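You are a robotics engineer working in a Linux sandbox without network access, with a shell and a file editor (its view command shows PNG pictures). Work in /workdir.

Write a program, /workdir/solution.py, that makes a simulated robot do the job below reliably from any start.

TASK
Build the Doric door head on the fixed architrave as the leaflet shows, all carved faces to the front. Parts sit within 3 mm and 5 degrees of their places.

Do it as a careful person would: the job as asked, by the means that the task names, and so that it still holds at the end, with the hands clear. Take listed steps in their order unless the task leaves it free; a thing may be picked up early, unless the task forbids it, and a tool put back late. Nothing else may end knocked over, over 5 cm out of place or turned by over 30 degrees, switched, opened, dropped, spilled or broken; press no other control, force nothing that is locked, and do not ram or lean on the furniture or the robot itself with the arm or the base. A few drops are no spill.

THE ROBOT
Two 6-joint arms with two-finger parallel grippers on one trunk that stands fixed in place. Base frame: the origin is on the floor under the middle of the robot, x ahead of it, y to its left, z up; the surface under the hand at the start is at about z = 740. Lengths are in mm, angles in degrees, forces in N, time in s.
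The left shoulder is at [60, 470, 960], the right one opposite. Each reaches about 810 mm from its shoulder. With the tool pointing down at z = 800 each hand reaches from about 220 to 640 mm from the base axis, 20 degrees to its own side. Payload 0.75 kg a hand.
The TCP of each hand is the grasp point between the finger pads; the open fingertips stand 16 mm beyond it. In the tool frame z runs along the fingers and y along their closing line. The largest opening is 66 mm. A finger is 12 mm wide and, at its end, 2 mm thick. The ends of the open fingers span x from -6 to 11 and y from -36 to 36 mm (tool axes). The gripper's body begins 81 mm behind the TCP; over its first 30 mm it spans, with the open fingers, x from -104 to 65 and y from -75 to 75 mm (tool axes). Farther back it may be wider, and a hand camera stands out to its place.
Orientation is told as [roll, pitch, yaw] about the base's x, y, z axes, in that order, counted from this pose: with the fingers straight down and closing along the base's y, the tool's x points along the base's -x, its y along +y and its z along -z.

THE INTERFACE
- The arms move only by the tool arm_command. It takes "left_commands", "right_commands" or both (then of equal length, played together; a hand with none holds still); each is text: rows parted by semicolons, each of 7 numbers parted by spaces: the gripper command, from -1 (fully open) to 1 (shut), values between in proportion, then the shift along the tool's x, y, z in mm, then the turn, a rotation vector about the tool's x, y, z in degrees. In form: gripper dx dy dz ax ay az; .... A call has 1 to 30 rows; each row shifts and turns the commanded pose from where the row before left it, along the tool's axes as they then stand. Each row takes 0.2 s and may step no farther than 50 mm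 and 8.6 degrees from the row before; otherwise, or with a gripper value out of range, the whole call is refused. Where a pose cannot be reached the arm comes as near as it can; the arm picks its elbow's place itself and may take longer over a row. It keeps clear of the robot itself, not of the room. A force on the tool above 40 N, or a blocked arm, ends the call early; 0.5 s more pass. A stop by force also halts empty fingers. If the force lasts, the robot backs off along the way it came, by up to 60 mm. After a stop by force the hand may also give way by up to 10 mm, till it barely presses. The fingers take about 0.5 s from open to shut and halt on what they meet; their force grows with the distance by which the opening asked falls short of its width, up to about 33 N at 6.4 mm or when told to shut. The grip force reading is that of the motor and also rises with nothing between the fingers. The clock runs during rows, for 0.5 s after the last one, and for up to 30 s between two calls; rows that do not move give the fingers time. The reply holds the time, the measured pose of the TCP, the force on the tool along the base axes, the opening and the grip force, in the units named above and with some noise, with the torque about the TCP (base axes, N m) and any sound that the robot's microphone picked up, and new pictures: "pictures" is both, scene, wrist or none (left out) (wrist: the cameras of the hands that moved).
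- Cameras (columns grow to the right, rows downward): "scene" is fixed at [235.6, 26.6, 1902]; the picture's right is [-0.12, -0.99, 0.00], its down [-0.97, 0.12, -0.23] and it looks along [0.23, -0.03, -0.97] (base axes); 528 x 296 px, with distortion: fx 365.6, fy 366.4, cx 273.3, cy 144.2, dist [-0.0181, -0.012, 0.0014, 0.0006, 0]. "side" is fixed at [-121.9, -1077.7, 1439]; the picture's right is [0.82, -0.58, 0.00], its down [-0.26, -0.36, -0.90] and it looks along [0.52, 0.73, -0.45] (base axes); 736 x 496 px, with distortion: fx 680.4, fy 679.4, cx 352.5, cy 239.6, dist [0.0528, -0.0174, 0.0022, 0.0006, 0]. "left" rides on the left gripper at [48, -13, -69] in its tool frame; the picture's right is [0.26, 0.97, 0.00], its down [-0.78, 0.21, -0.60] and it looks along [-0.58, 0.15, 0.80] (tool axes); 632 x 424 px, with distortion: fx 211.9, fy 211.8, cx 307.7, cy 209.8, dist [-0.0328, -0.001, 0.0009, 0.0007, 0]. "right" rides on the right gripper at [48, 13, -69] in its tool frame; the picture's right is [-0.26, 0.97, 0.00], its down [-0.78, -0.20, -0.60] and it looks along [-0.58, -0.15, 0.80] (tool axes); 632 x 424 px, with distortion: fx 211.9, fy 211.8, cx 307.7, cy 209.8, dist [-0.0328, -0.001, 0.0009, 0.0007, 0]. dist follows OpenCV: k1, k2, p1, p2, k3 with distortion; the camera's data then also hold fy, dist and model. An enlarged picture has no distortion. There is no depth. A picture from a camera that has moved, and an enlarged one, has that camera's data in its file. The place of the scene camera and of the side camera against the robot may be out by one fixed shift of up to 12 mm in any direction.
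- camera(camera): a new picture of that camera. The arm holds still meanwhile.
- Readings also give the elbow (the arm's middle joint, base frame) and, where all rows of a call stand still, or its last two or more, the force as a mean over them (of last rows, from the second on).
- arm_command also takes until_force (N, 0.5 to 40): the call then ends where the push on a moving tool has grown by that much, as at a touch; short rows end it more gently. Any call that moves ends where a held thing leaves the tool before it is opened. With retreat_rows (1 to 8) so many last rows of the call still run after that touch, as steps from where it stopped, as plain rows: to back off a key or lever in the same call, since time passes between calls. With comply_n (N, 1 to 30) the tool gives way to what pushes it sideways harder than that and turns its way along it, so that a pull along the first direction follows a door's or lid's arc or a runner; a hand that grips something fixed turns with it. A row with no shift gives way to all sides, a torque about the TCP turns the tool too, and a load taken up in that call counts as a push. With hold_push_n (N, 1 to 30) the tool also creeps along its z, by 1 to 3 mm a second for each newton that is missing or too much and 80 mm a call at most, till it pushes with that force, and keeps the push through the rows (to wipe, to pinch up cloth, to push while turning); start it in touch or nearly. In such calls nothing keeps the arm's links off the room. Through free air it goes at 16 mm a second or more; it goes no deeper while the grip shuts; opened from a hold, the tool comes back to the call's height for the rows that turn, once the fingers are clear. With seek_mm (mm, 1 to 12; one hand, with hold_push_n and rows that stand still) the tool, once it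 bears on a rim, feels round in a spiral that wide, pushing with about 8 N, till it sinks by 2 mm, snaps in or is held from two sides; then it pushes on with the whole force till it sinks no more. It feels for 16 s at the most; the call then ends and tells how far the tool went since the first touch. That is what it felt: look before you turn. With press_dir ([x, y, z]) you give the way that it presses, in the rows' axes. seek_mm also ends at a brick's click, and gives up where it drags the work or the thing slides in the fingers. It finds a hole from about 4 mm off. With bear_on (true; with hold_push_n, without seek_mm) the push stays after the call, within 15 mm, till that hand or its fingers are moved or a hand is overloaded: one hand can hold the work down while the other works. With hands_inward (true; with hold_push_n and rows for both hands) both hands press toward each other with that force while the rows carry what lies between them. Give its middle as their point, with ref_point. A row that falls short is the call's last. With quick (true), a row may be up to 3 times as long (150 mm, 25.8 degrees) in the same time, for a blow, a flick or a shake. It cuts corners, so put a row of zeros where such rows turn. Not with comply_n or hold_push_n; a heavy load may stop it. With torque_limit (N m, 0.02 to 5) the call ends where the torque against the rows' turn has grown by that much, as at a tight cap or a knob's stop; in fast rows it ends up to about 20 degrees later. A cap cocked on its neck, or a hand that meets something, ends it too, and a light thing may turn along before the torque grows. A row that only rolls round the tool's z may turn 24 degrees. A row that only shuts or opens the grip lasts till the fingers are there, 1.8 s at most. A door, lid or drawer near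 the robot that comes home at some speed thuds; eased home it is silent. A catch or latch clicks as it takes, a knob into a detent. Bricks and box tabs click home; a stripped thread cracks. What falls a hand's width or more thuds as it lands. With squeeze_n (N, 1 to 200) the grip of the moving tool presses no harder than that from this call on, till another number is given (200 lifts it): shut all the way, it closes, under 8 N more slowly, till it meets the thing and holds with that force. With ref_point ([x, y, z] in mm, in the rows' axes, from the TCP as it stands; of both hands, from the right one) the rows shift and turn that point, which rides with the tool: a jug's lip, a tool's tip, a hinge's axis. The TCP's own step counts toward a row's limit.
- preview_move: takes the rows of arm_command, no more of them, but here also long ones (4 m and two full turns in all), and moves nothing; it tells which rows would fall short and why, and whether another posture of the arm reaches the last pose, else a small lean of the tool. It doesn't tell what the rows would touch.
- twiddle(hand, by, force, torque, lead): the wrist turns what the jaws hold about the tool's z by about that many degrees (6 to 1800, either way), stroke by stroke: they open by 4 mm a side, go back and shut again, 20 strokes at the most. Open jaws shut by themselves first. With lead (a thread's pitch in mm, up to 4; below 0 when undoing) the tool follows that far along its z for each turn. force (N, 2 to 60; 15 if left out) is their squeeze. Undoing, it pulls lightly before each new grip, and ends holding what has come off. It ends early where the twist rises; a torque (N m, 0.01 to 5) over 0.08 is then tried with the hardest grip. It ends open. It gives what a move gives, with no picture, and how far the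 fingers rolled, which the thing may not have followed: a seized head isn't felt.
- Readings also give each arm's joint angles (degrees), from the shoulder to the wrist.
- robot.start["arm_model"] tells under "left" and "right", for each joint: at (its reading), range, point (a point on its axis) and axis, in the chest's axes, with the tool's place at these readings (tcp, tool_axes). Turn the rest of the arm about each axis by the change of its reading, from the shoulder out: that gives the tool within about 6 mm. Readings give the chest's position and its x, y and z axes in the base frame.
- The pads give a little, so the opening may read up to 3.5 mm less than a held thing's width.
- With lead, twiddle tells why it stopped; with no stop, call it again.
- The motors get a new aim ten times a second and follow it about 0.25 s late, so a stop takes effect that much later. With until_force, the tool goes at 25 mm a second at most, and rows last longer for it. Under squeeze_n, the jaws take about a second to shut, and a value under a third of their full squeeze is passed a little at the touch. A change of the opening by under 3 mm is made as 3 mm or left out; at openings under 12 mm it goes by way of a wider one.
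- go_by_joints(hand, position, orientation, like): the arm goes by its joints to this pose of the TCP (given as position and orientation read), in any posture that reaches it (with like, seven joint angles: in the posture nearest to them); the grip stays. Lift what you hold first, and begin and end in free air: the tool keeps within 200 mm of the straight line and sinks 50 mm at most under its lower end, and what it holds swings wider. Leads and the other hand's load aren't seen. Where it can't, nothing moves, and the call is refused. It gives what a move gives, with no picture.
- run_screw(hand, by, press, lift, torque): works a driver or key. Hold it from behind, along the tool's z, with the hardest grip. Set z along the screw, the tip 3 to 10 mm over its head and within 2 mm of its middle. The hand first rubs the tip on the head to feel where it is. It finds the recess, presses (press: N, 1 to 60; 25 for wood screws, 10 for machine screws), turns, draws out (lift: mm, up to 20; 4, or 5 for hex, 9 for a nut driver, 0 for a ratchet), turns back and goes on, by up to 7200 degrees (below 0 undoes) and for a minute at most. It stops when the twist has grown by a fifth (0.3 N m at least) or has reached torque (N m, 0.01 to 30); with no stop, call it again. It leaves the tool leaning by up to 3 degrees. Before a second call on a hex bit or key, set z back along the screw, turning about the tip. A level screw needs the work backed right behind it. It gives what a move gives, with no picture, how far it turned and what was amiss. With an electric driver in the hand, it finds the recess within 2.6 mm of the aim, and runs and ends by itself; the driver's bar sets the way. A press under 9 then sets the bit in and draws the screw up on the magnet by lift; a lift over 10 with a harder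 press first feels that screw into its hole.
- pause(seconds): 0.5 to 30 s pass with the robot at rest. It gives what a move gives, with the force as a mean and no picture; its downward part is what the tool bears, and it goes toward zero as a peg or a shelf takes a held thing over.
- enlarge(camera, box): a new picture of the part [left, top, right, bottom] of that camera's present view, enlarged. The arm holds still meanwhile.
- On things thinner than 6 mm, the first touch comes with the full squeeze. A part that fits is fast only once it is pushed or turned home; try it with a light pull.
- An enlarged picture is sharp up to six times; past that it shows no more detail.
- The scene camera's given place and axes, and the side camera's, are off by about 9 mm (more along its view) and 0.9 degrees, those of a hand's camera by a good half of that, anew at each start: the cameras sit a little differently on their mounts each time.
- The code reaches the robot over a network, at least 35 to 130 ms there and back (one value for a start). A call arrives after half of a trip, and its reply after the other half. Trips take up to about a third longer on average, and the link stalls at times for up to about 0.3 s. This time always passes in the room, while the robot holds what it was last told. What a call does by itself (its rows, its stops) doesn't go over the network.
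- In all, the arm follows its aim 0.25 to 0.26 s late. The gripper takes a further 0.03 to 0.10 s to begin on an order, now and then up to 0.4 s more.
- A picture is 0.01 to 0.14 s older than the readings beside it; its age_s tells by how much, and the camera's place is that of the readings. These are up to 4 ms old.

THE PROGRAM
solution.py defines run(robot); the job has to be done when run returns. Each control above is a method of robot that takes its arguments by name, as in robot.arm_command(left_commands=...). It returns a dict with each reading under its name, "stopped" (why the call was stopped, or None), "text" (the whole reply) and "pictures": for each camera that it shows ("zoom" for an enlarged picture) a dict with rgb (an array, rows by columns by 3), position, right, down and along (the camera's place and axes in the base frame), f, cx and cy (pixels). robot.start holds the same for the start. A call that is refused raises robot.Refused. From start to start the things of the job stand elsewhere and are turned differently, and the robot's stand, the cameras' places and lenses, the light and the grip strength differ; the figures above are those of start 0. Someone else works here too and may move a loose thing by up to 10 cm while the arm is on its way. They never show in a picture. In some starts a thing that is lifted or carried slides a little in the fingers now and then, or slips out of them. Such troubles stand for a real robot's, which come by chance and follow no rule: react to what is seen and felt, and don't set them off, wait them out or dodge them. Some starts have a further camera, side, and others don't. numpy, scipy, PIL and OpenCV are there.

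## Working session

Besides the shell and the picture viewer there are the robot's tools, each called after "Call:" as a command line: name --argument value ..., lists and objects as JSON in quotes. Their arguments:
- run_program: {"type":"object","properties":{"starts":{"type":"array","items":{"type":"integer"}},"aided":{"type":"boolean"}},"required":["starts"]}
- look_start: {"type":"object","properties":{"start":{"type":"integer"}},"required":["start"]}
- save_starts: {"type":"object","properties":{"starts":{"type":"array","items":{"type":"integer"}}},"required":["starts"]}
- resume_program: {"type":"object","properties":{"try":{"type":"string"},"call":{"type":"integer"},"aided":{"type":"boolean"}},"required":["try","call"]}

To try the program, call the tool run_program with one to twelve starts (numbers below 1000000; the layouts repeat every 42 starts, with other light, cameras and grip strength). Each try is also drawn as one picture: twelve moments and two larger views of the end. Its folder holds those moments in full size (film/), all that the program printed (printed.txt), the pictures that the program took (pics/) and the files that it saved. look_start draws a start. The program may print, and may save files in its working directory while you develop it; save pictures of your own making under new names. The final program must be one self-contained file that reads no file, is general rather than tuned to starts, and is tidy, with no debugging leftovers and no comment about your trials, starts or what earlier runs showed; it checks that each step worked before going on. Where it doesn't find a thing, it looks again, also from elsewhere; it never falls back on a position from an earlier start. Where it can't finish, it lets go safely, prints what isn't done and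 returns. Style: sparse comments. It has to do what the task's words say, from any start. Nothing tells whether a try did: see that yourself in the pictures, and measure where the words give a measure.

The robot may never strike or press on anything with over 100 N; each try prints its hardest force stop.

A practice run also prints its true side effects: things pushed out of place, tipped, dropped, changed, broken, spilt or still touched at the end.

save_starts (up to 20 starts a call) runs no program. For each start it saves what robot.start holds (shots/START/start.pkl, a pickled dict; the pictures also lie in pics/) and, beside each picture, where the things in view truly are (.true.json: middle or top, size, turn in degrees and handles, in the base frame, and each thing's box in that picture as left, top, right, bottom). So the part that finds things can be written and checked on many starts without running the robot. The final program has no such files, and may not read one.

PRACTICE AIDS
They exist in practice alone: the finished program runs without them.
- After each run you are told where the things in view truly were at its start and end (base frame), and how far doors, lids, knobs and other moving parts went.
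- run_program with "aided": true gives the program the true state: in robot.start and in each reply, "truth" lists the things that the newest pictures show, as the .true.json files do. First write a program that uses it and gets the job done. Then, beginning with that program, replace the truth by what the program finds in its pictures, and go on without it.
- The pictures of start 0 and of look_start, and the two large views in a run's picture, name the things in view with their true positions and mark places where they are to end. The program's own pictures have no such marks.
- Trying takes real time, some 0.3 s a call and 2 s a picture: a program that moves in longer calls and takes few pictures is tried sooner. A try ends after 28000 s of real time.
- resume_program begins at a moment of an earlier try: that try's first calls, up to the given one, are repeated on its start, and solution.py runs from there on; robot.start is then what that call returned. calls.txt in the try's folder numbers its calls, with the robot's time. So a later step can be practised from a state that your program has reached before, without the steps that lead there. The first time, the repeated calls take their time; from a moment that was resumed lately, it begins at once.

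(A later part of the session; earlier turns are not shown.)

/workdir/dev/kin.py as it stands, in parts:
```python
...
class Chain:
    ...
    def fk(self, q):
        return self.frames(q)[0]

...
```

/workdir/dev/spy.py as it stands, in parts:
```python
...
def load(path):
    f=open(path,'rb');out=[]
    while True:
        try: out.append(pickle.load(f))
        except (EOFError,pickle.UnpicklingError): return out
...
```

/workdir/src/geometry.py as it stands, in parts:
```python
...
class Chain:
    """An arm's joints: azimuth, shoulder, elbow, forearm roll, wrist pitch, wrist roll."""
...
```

Call:
run_program --starts '[0,8,9,12]'

```text
start 0: the program ran to its end; ended at 138 s after 121 calls; force stops 0; side effects: none; picture: runs/010_start0/film.png
truly, at the start (base frame, mm): grooved triglyph middle [380.0, -336.0, 779.0], turned -71.0 degrees; grooved triglyph middle [420.0, -445.0, 779.0], turned -90.0 degrees; grooved triglyph middle [492.0, -330.0, 779.0], turned -100.0 degrees; grooved triglyph middle [573.0, -412.0, 779.0], turned -114.0 degrees; rosette panel middle [695.0, -222.0, 773.0], turned -124.0 degrees; rosette panel middle [640.0, -319.0, 773.0], turned -115.0 degrees; rosette panel middle [682.0, -431.0, 773.0], turned -105.0 degrees; slotted dentil band middle [557.0, 266.0, 762.0], turned -1.0 degrees; dovetailed dentil middle [486.0, 187.0, 751.0], turned -120.0 degrees; dovetailed dentil middle [398.0, 104.0, 751.0], turned -102.0 degrees; dovetailed dentil middle [502.0, 134.0, 751.0], turned -88.0 degrees; dovetailed dentil middle [513.0, 39.0, 751.0], turned -90.0 degrees; dovetailed dentil middle [414.0, 43.0, 751.0], turned -108.0 degrees; dovetailed dentil middle [412.0, -102.0, 751.0], turned -102.0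 degrees; dovetailed dentil middle [446.0, -163.0, 751.0], turned -74.0 degrees; dovetailed dentil middle [372.0, -209.0, 751.0], turned -67.0 degrees
truly, at the end (base frame, mm): grooved triglyph middle [380.0, -336.0, 779.0], turned -71.0 degrees; grooved triglyph middle [420.0, -445.0, 779.0], turned -90.0 degrees; grooved triglyph middle [492.0, -330.0, 779.0], turned -100.0 degrees; grooved triglyph middle [573.0, -412.0, 779.0], turned -114.0 degrees; rosette panel middle [695.0, -222.0, 773.0], turned -124.0 degrees; rosette panel middle [640.0, -319.0, 773.0], turned -115.0 degrees; rosette panel middle [682.0, -431.0, 773.0], turned -105.0 degrees; slotted dentil band middle [557.0, 266.0, 762.0], turned -1.0 degrees; dovetailed dentil middle [486.0, 187.0, 751.0], turned -120.0 degrees; dovetailed dentil middle [398.0, 104.0, 751.0], turned -102.0 degrees; dovetailed dentil middle [502.0, 134.0, 751.0], turned -88.0 degrees; dovetailed dentil middle [513.0, 39.0, 751.0], turned -90.0 degrees; dovetailed dentil middle [414.0, 43.0, 751.0], turned -108.0 degrees; dovetailed dentil middle [412.0, -102.0, 751.0], turned -102.0 degrees; dovetailed dentil middle [446.0, -163.0, 751.0], turned -74.0 degrees; dovetailed dentil middle [372.0, -209.0, 751.0], turned -67.0 degrees
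121 120.414879322052

start 8: the program ran to its end; ended at 142 s after 126 calls; force stops 0; side effects: none; picture: runs/010_start8/film.png
truly, at the start (base frame, mm): grooved triglyph middle [439.0, -295.0, 779.0], turned -99.0 degrees; grooved triglyph middle [422.0, -452.0, 779.0], turned -73.0 degrees; grooved triglyph middle [519.0, -289.0, 779.0], turned -114.0 degrees; grooved triglyph middle [517.0, -375.0, 779.0], turned -94.0 degrees; rosette panel middle [623.0, -289.0, 773.0], turned -105.0 degrees; rosette panel middle [612.0, -434.0, 773.0], turned -78.0 degrees; rosette panel middle [697.0, -302.0, 773.0], turned -98.0 degrees; slotted dentil band middle [739.0, 228.0, 762.0], turned -4.0 degrees; dovetailed dentil middle [360.0, 171.0, 751.0], turned -50.0 degrees; dovetailed dentil middle [488.0, 184.0, 751.0], turned -116.0 degrees; dovetailed dentil middle [457.0, 131.0, 751.0], turned -59.0 degrees; dovetailed dentil middle [503.0, -91.0, 751.0], turned -85.0 degrees; dovetailed dentil middle [412.0, -44.0, 751.0], turned -111.0 degrees; dovetailed dentil middle [509.0, -3.0, 751.0], turned -80.0 degrees; dovetailed dentil middle [332.0, -39.0, 751.0], turned -71.0 degrees; dovetailed dentil middle [372.0, -225.0, 751.0], turned -113.0 degrees
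truly, at the end (base frame, mm): grooved triglyph middle [439.0, -295.0, 779.0], turned -99.0 degrees; grooved triglyph middle [422.0, -452.0, 779.0], turned -73.0 degrees; grooved triglyph middle [519.0, -289.0, 779.0], turned -114.0 degrees; grooved triglyph middle [517.0, -375.0, 779.0], turned -94.0 degrees; rosette panel middle [623.0, -289.0, 773.0], turned -105.0 degrees; rosette panel middle [612.0, -434.0, 773.0], turned -78.0 degrees; rosette panel middle [697.0, -302.0, 773.0], turned -98.0 degrees; slotted dentil band middle [739.0, 228.0, 762.0], turned -4.0 degrees; dovetailed dentil middle [360.0, 171.0, 751.0], turned -50.0 degrees; dovetailed dentil middle [488.0, 184.0, 751.0], turned -116.0 degrees; dovetailed dentil middle [457.0, 131.0, 751.0], turned -59.0 degrees; dovetailed dentil middle [503.0, -91.0, 751.0], turned -85.0 degrees; dovetailed dentil middle [412.0, -44.0, 751.0], turned -111.0 degrees; dovetailed dentil middle [509.0, -3.0, 751.0], turned -80.0 degrees; dovetailed dentil middle [332.0, -39.0, 751.0], turned -71.0 degrees; dovetailed dentil middle [372.0, -225.0, 751.0], turned -113.0 degrees
126 124.80714583396912

start 9: the program ran to its end; ended at 111 s after 96 calls; force stops 0; side effects: none; picture: runs/010_start9/film.png
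truly, at the start (base frame, mm): grooved triglyph middle [355.0, -290.0, 779.0], turned -98.0 degrees; grooved triglyph middle [461.0, -457.0, 779.0], turned -106.0 degrees; grooved triglyph middle [544.0, -304.0, 779.0], turned -117.0 degrees; grooved triglyph middle [465.0, -314.0, 779.0], turned -97.0 degrees; rosette panel middle [641.0, -302.0, 773.0], turned -59.0 degrees; rosette panel middle [604.0, -436.0, 773.0], turned -96.0 degrees; rosette panel middle [707.0, -405.0, 773.0], turned -76.0 degrees; slotted dentil band middle [712.0, 261.0, 762.0], turned -3.0 degrees; dovetailed dentil middle [464.0, 231.0, 751.0], turned -83.0 degrees; dovetailed dentil middle [513.0, 78.0, 751.0], turned -107.0 degrees; dovetailed dentil middle [513.0, 160.0, 751.0], turned -63.0 degrees; dovetailed dentil middle [514.0, -14.0, 751.0], turned -70.0 degrees; dovetailed dentil middle [454.0, 64.0, 751.0], turned -62.0 degrees; dovetailed dentil middle [441.0, -44.0, 751.0], turned -57.0 degrees; dovetailed dentil middle [377.0, -71.0, 751.0], turned -71.0 degrees; dovetailed dentil middle [498.0, -150.0, 751.0], turned -72.0 degrees
truly, at the end (base frame, mm): grooved triglyph middle [355.0, -290.0, 779.0], turned -98.0 degrees; grooved triglyph middle [461.0, -457.0, 779.0], turned -106.0 degrees; grooved triglyph middle [544.0, -304.0, 779.0], turned -117.0 degrees; grooved triglyph middle [465.0, -314.0, 779.0], turned -97.0 degrees; rosette panel middle [641.0, -302.0, 773.0], turned -59.0 degrees; rosette panel middle [604.0, -436.0, 773.0], turned -96.0 degrees; rosette panel middle [707.0, -405.0, 773.0], turned -76.0 degrees; slotted dentil band middle [712.0, 261.0, 762.0], turned -3.0 degrees; dovetailed dentil middle [464.0, 231.0, 751.0], turned -83.0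 degrees; dovetailed dentil middle [513.0, 78.0, 751.0], turned -107.0 degrees; dovetailed dentil middle [513.0, 160.0, 751.0], turned -63.0 degrees; dovetailed dentil middle [514.0, -14.0, 751.0], turned -70.0 degrees; dovetailed dentil middle [454.0, 64.0, 751.0], turned -62.0 degrees; dovetailed dentil middle [441.0, -44.0, 751.0], turned -57.0 degrees; dovetailed dentil middle [377.0, -71.0, 751.0], turned -71.0 degrees; dovetailed dentil middle [498.0, -150.0, 751.0], turned -72.0 degrees
96 98.63182091712952

start 12: the program ran to its end; ended at 132 s after 112 calls; force stops 0; side effects: none; picture: runs/010_start12/film.png
truly, at the start (base frame, mm): grooved triglyph middle [384.0, -230.0, 779.0], turned -109.0 degrees; grooved triglyph middle [381.0, -361.0, 779.0], turned -57.0 degrees; grooved triglyph middle [523.0, -328.0, 779.0], turned -74.0 degrees; grooved triglyph middle [575.0, -428.0, 779.0], turned -83.0 degrees; rosette panel middle [617.0, -304.0, 773.0], turned -70.0 degrees; rosette panel middle [653.0, -408.0, 773.0], turned -87.0 degrees; rosette panel middle [679.0, -290.0, 773.0], turned -90.0 degrees; slotted dentil band middle [612.0, 246.0, 762.0], turned -1.0 degrees; dovetailed dentil middle [361.0, 64.0, 751.0], turned -86.0 degrees; dovetailed dentil middle [511.0, 63.0, 751.0], turned -111.0 degrees; dovetailed dentil middle [443.0, 116.0, 751.0], turned -66.0 degrees; dovetailed dentil middle [448.0, 50.0, 751.0], turned -87.0 degrees; dovetailed dentil middle [413.0, -53.0, 751.0], turned -98.0 degrees; dovetailed dentil middle [490.0, -81.0, 751.0], turned -106.0 degrees; dovetailed dentil middle [343.0, -83.0, 751.0], turned -116.0 degrees; dovetailed dentil middle [487.0, -223.0, 751.0], turned -120.0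 degrees
truly, at the end (base frame, mm): grooved triglyph middle [384.0, -230.0, 779.0], turned -109.0 degrees; grooved triglyph middle [381.0, -361.0, 779.0], turned -57.0 degrees; grooved triglyph middle [523.0, -328.0, 779.0], turned -74.0 degrees; grooved triglyph middle [575.0, -428.0, 779.0], turned -83.0 degrees; rosette panel middle [617.0, -304.0, 773.0], turned -70.0 degrees; rosette panel middle [653.0, -408.0, 773.0], turned -87.0 degrees; rosette panel middle [679.0, -290.0, 773.0], turned -90.0 degrees; slotted dentil band middle [612.0, 246.0, 762.0], turned -1.0 degrees; dovetailed dentil middle [361.0, 64.0, 751.0], turned -86.0 degrees; dovetailed dentil middle [511.0, 63.0, 751.0], turned -111.0 degrees; dovetailed dentil middle [443.0, 116.0, 751.0], turned -66.0 degrees; dovetailed dentil middle [448.0, 50.0, 751.0], turned -87.0 degrees; dovetailed dentil middle [413.0, -53.0, 751.0], turned -98.0 degrees; dovetailed dentil middle [490.0, -81.0, 751.0], turned -106.0 degrees; dovetailed dentil middle [343.0, -83.0, 751.0], turned -116.0 degrees; dovetailed dentil middle [487.0, -223.0, 751.0], turned -120.0 degrees
112 113.09221243858337
```

```bash
cd /workdir; cat runs/010_start0/log.txt runs/010_start9/log.txt
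```

```text
left  | 4.5 5.1 0.7 | 2.1 -5.7 0.7 | 0.7 3.3 0.6 | 0.2 -2.9 0.2 | 0.6 2.0 0.2 | 0.8 1.6 0.4 | 0.7 -0.7 0.1
left  | 2.7 -2.7 0.1 | 1.1 -3.2 0.4 | 1.8 0.3 0.2 | 0.3 1.1 0.6 | 0.4 0.9 0.6 | 0.4 0.9 0.6 | 0.4 1.0 0.6
left  | 2.0 -3.3 0.8 | 1.3 -0.1 0.6 | 0.4 -0.3 0.1 | 0.4 1.9 0.2 | 0.5 -1.2 0.3 | 0.3 1.0 0.3
left  | 1.4 -1.0 0.3 | 0.5 0.8 0.5 | 1.2 -2.8 0.4 | 0.8 -0.4 0.5 | 0.7 0.3 0.4 | 0.6 1.0 0.2 | 0.6 -0.4 0.5
down [-1.94 -0.58 -0.38 -0.1   0.57 -0.1 ] [ 1.76  0.62 -1.5  -0.1   0.    0.2 ] [0.08 0.9  0.14 0.14 0.04 0.09] [ 0.02  0.09 -0.62 -0.46  0.05  0.02]
left  | 1.8 -4.2 0.6 | 0.5 0.5 0.2 | 0.6 2.0 0.5 | 0.7 2.4 0.3 | 0.6 2.5 0.3 | 1.5 2.8 0.8 | 1.3 -3.3 0.3
left  | 1.1 -2.4 0.4 | 1.5 -0.3 0.4 | 1.3 0.7 0.4 | 1.0 0.7 0.6 | 0.8 3.5 0.5 | 0.9 -2.0 0.3 | 0.9 -0.8 0.3
left  | 1.5 0.2 0.4 | 0.8 1.7 0.6 | 1.1 0.8 0.6 | 0.3 1.5 0.5
left  | 1.4 -0.5 0.5 | 1.5 -5.6 0.4 | 0.1 -0.8 0.1
down [ 0.16  0.52 -1.1   0.33  0.2   0.13] [ 0.16  0.21 -0.8  -0.08  0.    0.24] [0.08 0.93 0.21 0.04 0.05 0.09] [ 0.01 -0.   -0.48  0.07  0.05 -0.15]
right  | 4.0 -3.0 0.2 | 0.4 2.9 0.2 | 1.1 -1.2 0.4 | 1.1 -1.7 0.2 | 2.7 4.1 1.1 | 0.6 0.0 0.6 | 1.8 -4.2 0.7
right  | 1.9 -2.9 0.5 | 0.5 0.7 0.3 | 0.7 0.5 0.3 | 0.7 0.2 0.3 | 0.5 -0.3 0.3 | 0.6 -0.3 0.8 | 0.6 0.2 0.4
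right  | 0.2 -1.4 0.6 | 0.1 -1.6 0.6 | 0.4 -1.5 0.6
right  | 2.6 -3.5 0.6 | 0.4 4.7 0.5 | 0.5 0.9 0.6 | 0.6 0.2 0.6 | 0.6 -0.2 0.5 | 0.6 -0.2 0.5 | 0.7 -0.1 0.5
down [ 1.15  0.16 -1.49 -0.2  -0.41 -0.19] [ 0.83 -1.23 -1.2   0.1   0.16 -0.19] [0.14 0.88 0.35 0.21 0.16 0.04] [-0.05 -0.03 -0.38  0.16 -0.29  0.13]
right  | 5.4 -2.6 0.2 | 0.3 0.9 0.4
right  | 0.5 -1.1 0.4 | 0.8 0.2 0.1 | 0.0 -0.3 0.1
right  | 0.5 -2.3 0.1 | 0.7 -1.3 0.4 | 0.7 -1.1 0.6 | 1.9 1.1 0.3 | 1.8 0.0 0.5 | 1.7 -1.5 1.2 | 0.8 -0.7 0.4
right  | 3.7 -1.3 0.2 | 1.9 -0.3 0.7 | 0.4 0.6 0.1 | 0.7 0.8 0.1 | 0.7 -0.5 0.2 | 0.0 -0.1 0.3
down [-0.73 -0.51 -2.   -0.   -0.   -0.2 ] [ 0.27 -0.01  0.3  -0.    0.1  -0.2 ] [0.11 0.84 0.35 0.21 0.16 0.1 ] [ 0.03  0.11 -0.69 -0.    0.24  0.14]
left  | 2.4 0.6 0.3 | 0.8 0.8 0.2 | 0.3 0.9 0.1
left  | 2.0 -1.1 0.1 | 0.7 -0.9 0.5 | 0.3 2.2 0.6 | 1.0 -2.4 0.4 | 0.5 -2.5 0.5 | 0.3 1.9 0.4 | 0.1 1.5 0.5
left  | 1.4 -0.5 0.5 | 0.3 -1.3 0.1
left  | 1.1 -3.3 0.1 | 0.6 -0.5 0.3 | 0.4 0.5 0.4 | 0.6 1.5 0.6 | 0.6 1.9 0.6 | 0.6 -1.5 0.3 | 1.1 -0.9 0.4
down [ 0.26  0.22 -0.6   0.1   0.16  0.19] [-0.84  0.92  0.1   0.1  -0.    0.2 ] [0.15 0.86 0.39 0.14 0.15 0.16] [-0.06 -0.31 -0.15  0.01 -0.17 -0.28]
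left  | 0.8 -3.1 0.3 | 1.6 0.4 0.7 | 0.6 3.5 0.2 | 0.7 -0.2 0.2 | 1.0 -1.4 0.2 | 0.3 -2.1 0.5 | 0.2 0.6 0.3
left  | 0.8 -1.4 0.3 | 0.9 0.3 0.3 | 0.3 1.1 0.4
left  | 1.4 -0.9 0.4 | 0.6 -0.4 0.4 | 0.3 0.0 0.3
left  | 1.0 -2.0 0.3 | 0.3 -1.0 0.3
down [ 0.76  0.72 -0.   -0.08  0.3   0.24] [ 0.15  1.51 -1.41 -0.33  0.    0.27] [0.14 0.93 0.31 0.14 0.09 0.09] [ 0.05 -0.01 -0.4   0.06 -0.29 -0.35]
right  | 4.2 -2.3 0.4 | 1.1 0.7 0.4 | 0.3 -0.2 0.5
right  | 1.5 -2.2 0.5 | 1.4 -2.5 0.4 | 0.2 -0.7 0.3
right  | 0.6 -2.7 0.3 | 0.4 -0.4 0.3 | 0.4 -0.5 0.3 | 1.2 -0.6 0.4 | 1.0 2.8 0.2 | 1.0 2.7 0.2 | 0.6 -1.5 0.3
right  | 3.1 -2.5 0.3 | 0.4 0.3 0.4
down [ 0.44 -0.33  1.    0.3  -0.08  0.04] [ 0.54 -1.03 -2.7   0.   -0.08 -0.36] [0.14 0.78 0.25 0.1  0.12 0.04] [-0.11  0.   -0.06  0.55 -0.64 -0.35]
right  | 5.5 -5.9 0.4 | 1.4 2.5 0.5 | 1.1 0.5 0.1 | 0.6 0.3 0.1 | 0.2 -1.0 0.2
right  | 0.6 -3.0 0.2 | 1.2 -3.9 0.4 | 0.8 -1.4 0.4 | 0.5 -1.0 0.6 | 0.5 -1.2 0.6 | 0.6 0.5 0.5 | 0.6 0.5 0.5
right  | 0.1 -2.0 0.9 | 1.2 6.1 0.7 | 0.5 3.4 0.4 | 0.4 0.2 0.5
right  | 3.8 -1.8 0.5 | 1.0 -3.2 0.5 | 0.9 0.4 0.3 | 0.6 0.2 0.7 | 0.6 -0.7 0.5 | 1.3 0.6 0.4 | 0.9 -0.5 0.3
down [-0.03  0.79  0.    0.    0.2   0.2 ] [-0.04 -1.21 -2.3  -0.    0.1  -0.2 ] [0.14 0.84 0.35 0.05 0.14 0.04] [-0.07 -0.12 -0.02 -0.23 -0.43  0.18]
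```

```bash
cd /workdir; cat > /tmp/a.py <<'EOF'
import sys;sys.path.insert(0,'/workdir/dev')
from rig import *
L=pickle.load(open('runs/009_start6/ctl.pkl','rb'));c=Chain([60,-470,960]);q0=L[0]['u'];U0=c.fk(q0)
f=lambda v,p=1:' '.join('%5.*f'%(p,x) for x in v)
for l in L[3:62]:
    q=np.delete(l['q'],2);U=c.fk(l['u']);T=l['T']
    print('%-3s'%(l['tag']),f(l['u']-q0,2),'|',f(q-q0.round(1)),'|',f(l['F']),'|',f(l['M'],2))
EOF
python3 /tmp/a.py
```

```text
z-   0.00  0.02  0.09  0.02 -0.10 -0.07 |  -0.1   0.4   0.4  -0.4  -0.1  -0.2 |   1.5   0.1   2.8 | -0.14  0.07  0.08
z-   0.00  0.05  0.19  0.05 -0.19 -0.14 |  -0.1   0.5   0.5  -0.4  -0.1  -0.1 |  -2.2  -2.1   0.9 | -0.09  0.04  0.08
z-   0.00  0.07  0.28  0.07 -0.29 -0.21 |  -0.1   0.5   0.5  -0.4  -0.1  -0.1 |  -2.1   0.0   1.0 | -0.11  0.01  0.01
z-   0.00  0.09  0.37  0.10 -0.39 -0.28 |  -0.1   0.6   0.5  -0.4  -0.2  -0.2 |  -1.9  -1.2   1.6 | -0.12  0.08  0.07
z-   0.00  0.12  0.47  0.12 -0.48 -0.35 |  -0.1   0.6   0.5  -0.4  -0.2  -0.3 |  -0.7   0.2   2.6 | -0.15  0.16  0.09
x+  -0.03  0.25  0.23  0.10 -0.38 -0.31 |  -0.1   0.6   0.5  -0.4  -0.2  -0.3 |  -1.4  -1.4   2.0 | -0.12  0.09  0.07
x+  -0.05  0.39 -0.01  0.09 -0.28 -0.27 |  -0.1   0.9   0.5  -0.4  -0.2  -0.3 |  -7.1  -1.7  -1.9 | -0.07 -0.06 -0.06
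x+  -0.08  0.52 -0.25  0.07 -0.18 -0.23 |  -0.1   1.1   0.2  -0.4  -0.1  -0.2 |  -8.8  -3.7  -2.2 |  0.02 -0.17 -0.08
x+  -0.11  0.66 -0.49  0.05 -0.08 -0.19 |  -0.1   1.2   0.1  -0.4  -0.1  -0.2 |  -8.9  -3.4  -1.1 |  0.01 -0.15 -0.05
x+  -0.13  0.79 -0.73  0.03  0.02 -0.15 |  -0.1   1.2   0.1  -0.4  -0.1  -0.2 |  -7.8  -3.5  -0.1 |  0.02 -0.14 -0.06
x+  -0.16  0.93 -0.97  0.02  0.12 -0.11 |  -0.1   1.5  -0.4  -0.4   0.0  -0.2 | -10.8  -3.6  -1.3 |  0.03 -0.16 -0.07
x+  -0.19  1.06 -1.21  0.00  0.23 -0.07 |  -0.1   1.6  -0.7  -0.3   0.2  -0.2 |  -9.7  -5.4  -0.5 |  0.05 -0.13 -0.07
x+  -0.21  1.20 -1.46 -0.02  0.33 -0.03 |  -0.1   1.8  -1.1  -0.3   0.3  -0.2 |  -9.8  -4.7  -1.4 |  0.08 -0.15 -0.08
x+  -0.24  1.34 -1.70 -0.03  0.44  0.01 |  -0.1   1.8  -1.1  -0.3   0.3  -0.2 |  -9.2  -3.4  -0.9 |  0.03 -0.14 -0.08
x+  -0.26  1.48 -1.95 -0.05  0.54  0.05 |  -0.1   2.1  -1.5  -0.3   0.5  -0.2 | -10.5  -4.2  -0.8 |  0.04 -0.14 -0.10
x+  -0.29  1.62 -2.20 -0.07  0.65  0.09 |  -0.1   2.1  -1.5  -0.4   0.5  -0.2 |  -8.0  -3.5  -0.3 |  0.04 -0.12 -0.07
x+  -0.32  1.76 -2.45 -0.08  0.75  0.13 |  -0.2   2.4  -2.0  -0.4   0.7  -0.1 | -10.1  -3.7  -1.8 |  0.08 -0.11 -0.12
x+  -0.34  1.90 -2.70 -0.10  0.86  0.17 |  -0.2   2.4  -2.0  -0.4   0.7  -0.1 |  -9.1  -3.9  -2.8 |  0.09 -0.11 -0.07
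x+  -0.37  2.04 -2.95 -0.12  0.97  0.22 |  -0.2   2.6  -2.5  -0.4   1.0   0.0 | -10.5  -4.3  -0.8 |  0.09 -0.11 -0.09
x-  -0.34  1.90 -2.70 -0.10  0.86  0.17 |  -0.2   2.6  -2.5  -0.4   1.0   0.0 |  -6.6  -2.7  -0.1 |  0.05  0.00 -0.01
x-  -0.32  1.76 -2.45 -0.08  0.75  0.13 |  -0.2   2.6  -2.5  -0.4   1.0   0.0 |   0.0  -0.5   0.5 | -0.01  0.11  0.01
x-  -0.29  1.62 -2.20 -0.07  0.65  0.09 |  -0.2   2.6  -2.5  -0.4   1.0   0.0 |   0.7   0.0   1.9 |  0.00  0.13  0.12
x-  -0.26  1.48 -1.95 -0.05  0.54  0.05 |  -0.2   2.6  -2.3  -0.4   0.9   0.0 |   4.7   2.0   1.6 |  0.00  0.12  0.11
x-  -0.24  1.34 -1.70 -0.03  0.44  0.01 |  -0.3   2.6  -1.9  -0.4   0.6   0.0 |   5.3   1.8   1.9 | -0.09  0.11  0.09
x-  -0.21  1.20 -1.46 -0.02  0.33 -0.03 |  -0.3   2.6  -1.7  -0.4   0.6   0.0 |   5.9   2.6   1.1 | -0.07  0.18  0.09
x-  -0.19  1.06 -1.21  0.00  0.23 -0.07 |  -0.3   2.6  -1.3  -0.4   0.4  -0.1 |   7.1   2.7   1.2 | -0.07  0.10  0.08
x-  -0.16  0.93 -0.97  0.02  0.12 -0.11 |  -0.3   2.5  -1.1  -0.4   0.3  -0.1 |   8.0   3.6   1.3 | -0.04  0.11  0.08
x-  -0.13  0.79 -0.73  0.03  0.02 -0.15 |  -0.2   2.5  -1.0  -0.4   0.3  -0.1 |   8.7   3.9   0.4 | -0.05  0.11  0.09
x-  -0.11  0.66 -0.49  0.05 -0.08 -0.19 |  -0.2   2.5  -0.8  -0.4   0.2  -0.1 |   9.1   3.4   0.0 | -0.06  0.11  0.06
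x-  -0.08  0.52 -0.25  0.07 -0.18 -0.23 |  -0.2   2.4  -0.5  -0.4   0.1  -0.2 |   9.4   3.4   1.2 | -0.06  0.10  0.08
x-  -0.05  0.39 -0.01  0.09 -0.28 -0.27 |  -0.2   2.4  -0.3  -0.3   0.0  -0.2 |   9.6   3.3   0.4 | -0.10  0.09  0.11
x-  -0.03  0.25  0.23  0.10 -0.38 -0.31 |  -0.2   2.4   0.0  -0.3  -0.1  -0.2 |  11.4   4.4  -0.5 | -0.13  0.15  0.07
x-   0.00  0.12  0.47  0.12 -0.48 -0.35 |  -0.2   2.3   0.3  -0.3  -0.2  -0.2 |  11.7   6.1  -0.6 | -0.07  0.12  0.06
x-   0.03 -0.01  0.70  0.14 -0.58 -0.38 |  -0.2   2.2   0.7  -0.3  -0.3  -0.4 |  13.3   5.1  -0.8 | -0.10  0.10  0.11
x-   0.05 -0.15  0.94  0.15 -0.68 -0.42 |  -0.1   2.0   1.0  -0.3  -0.5  -0.4 |  10.4   4.8  -1.0 | -0.09  0.07  0.08
y+   0.10 -0.10  0.85  0.14 -0.68 -0.36 |  -0.1   2.0   1.0  -0.3  -0.5  -0.4 |   3.7   1.6  -2.1 | -0.01 -0.09  0.00
y+   0.15 -0.05  0.76  0.12 -0.68 -0.29 |  -0.1   1.9   0.9  -0.3  -0.5  -0.4 |   3.6   1.9  -1.6 | -0.04 -0.06 -0.02
y+   0.20  0.00  0.67  0.10 -0.67 -0.22 |   0.0   1.9   0.9  -0.3  -0.5  -0.4 |   2.0   0.7  -2.5 | -0.04 -0.03  0.04
y+   0.25  0.05  0.58  0.09 -0.67 -0.16 |   0.0   1.9   0.9  -0.3  -0.5  -0.4 |   2.5   1.4  -1.7 | -0.06  0.00  0.04
y+   0.30  0.10  0.49  0.07 -0.66 -0.09 |   0.0   1.9   0.9  -0.3  -0.5  -0.4 |   2.9   1.3  -1.0 | -0.05  0.04  0.04
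y+   0.35  0.15  0.40  0.06 -0.66 -0.02 |   0.2   1.8   0.9  -0.3  -0.5  -0.2 |   1.4   0.0  -2.3 | -0.03  0.02  0.06
y+   0.40  0.20  0.31  0.04 -0.65  0.04 |   0.2   1.8   0.8  -0.3  -0.5  -0.2 |  -2.0  -1.4  -2.4 | -0.04  0.03  0.03
y+   0.45  0.25  0.22  0.02 -0.65  0.11 |   0.2   1.8   0.8  -0.3  -0.5  -0.2 |  -0.9  -1.1  -1.7 | -0.02 -0.02  0.00
y+   0.50  0.31  0.13  0.01 -0.64  0.18 |   0.3   1.8   0.7  -0.3  -0.5  -0.1 |  -3.8  -1.4  -2.4 | -0.03  0.00  0.01
y+   0.55  0.36  0.04 -0.01 -0.63  0.24 |   0.3   1.8   0.6  -0.3  -0.5  -0.1 |  -3.1  -1.3  -1.4 |  0.02  0.01  0.00
y-   0.50  0.31  0.13  0.01 -0.64  0.18 |   0.3   1.8   0.6  -0.3  -0.5  -0.1 |  -2.7  -2.0  -1.6 | -0.02  0.05 -0.02
y-   0.45  0.25  0.22  0.02 -0.65  0.11 |   0.3   1.8   0.6  -0.3  -0.5  -0.1 |   0.6   0.0  -0.7 | -0.04  0.05  0.01
y-   0.40  0.20  0.31  0.04 -0.65  0.04 |   0.3   1.7   0.6  -0.3  -0.5  -0.1 |   1.4   0.1  -1.4 |  0.00  0.04  0.03
y-   0.35  0.15  0.40  0.06 -0.66 -0.02 |   0.3   1.7   0.5  -0.3  -0.5  -0.1 |   0.7   0.1   0.0 | -0.06  0.02  0.04
y-   0.30  0.10  0.49  0.07 -0.66 -0.09 |   0.3   1.7   0.6  -0.3  -0.6  -0.1 |   7.4   3.3   0.3 | -0.06  0.06  0.02
y-   0.25  0.05  0.58  0.09 -0.67 -0.16 |   0.3   1.7   0.6  -0.3  -0.6  -0.1 |   7.0   3.5   1.3 | -0.05  0.05  0.02
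y-   0.20  0.00  0.67  0.10 -0.67 -0.22 |   0.3   1.7   0.6  -0.3  -0.6  -0.1 |   6.4   2.4   0.3 | -0.04  0.05  0.07
y-   0.15 -0.05  0.76  0.12 -0.68 -0.29 |   0.3   1.6   0.7  -0.3  -0.6  -0.2 |   7.4   3.0  -0.1 | -0.07 -0.01  0.03
y-   0.10 -0.10  0.85  0.14 -0.68 -0.36 |   0.3   1.6   0.7  -0.3  -0.6  -0.2 |   7.1   2.2  -0.3 | -0.04  0.03  0.00
y-   0.05 -0.15  0.94  0.15 -0.68 -0.42 |   0.3   1.6   0.7  -0.3  -0.6  -0.2 |   5.9   2.6   0.5 | -0.06  0.03  0.02
y-   0.00 -0.20  1.02  0.17 -0.69 -0.49 |   0.2   1.6   0.8  -0.3  -0.6  -0.4 |   7.9   2.8   1.1 | -0.06 -0.06 -0.06
y-  -0.05 -0.25  1.11  0.19 -0.69 -0.55 |   0.1   1.5   1.1  -0.3  -0.6  -0.5 |   9.5   4.2   0.1 | -0.07 -0.01  0.04
z-  -0.05 -0.17  1.37  0.26 -0.97 -0.75 |   0.1   1.5   1.3  -0.2  -0.7  -0.6 |   9.3   4.1   0.8 | -0.09  0.10  0.07
z-  -0.05 -0.10  1.62  0.33 -1.24 -0.95 |   0.1   1.5   1.3  -0.2  -0.9  -0.7 |   5.6   1.6   0.9 | -0.16  0.12  0.09
```

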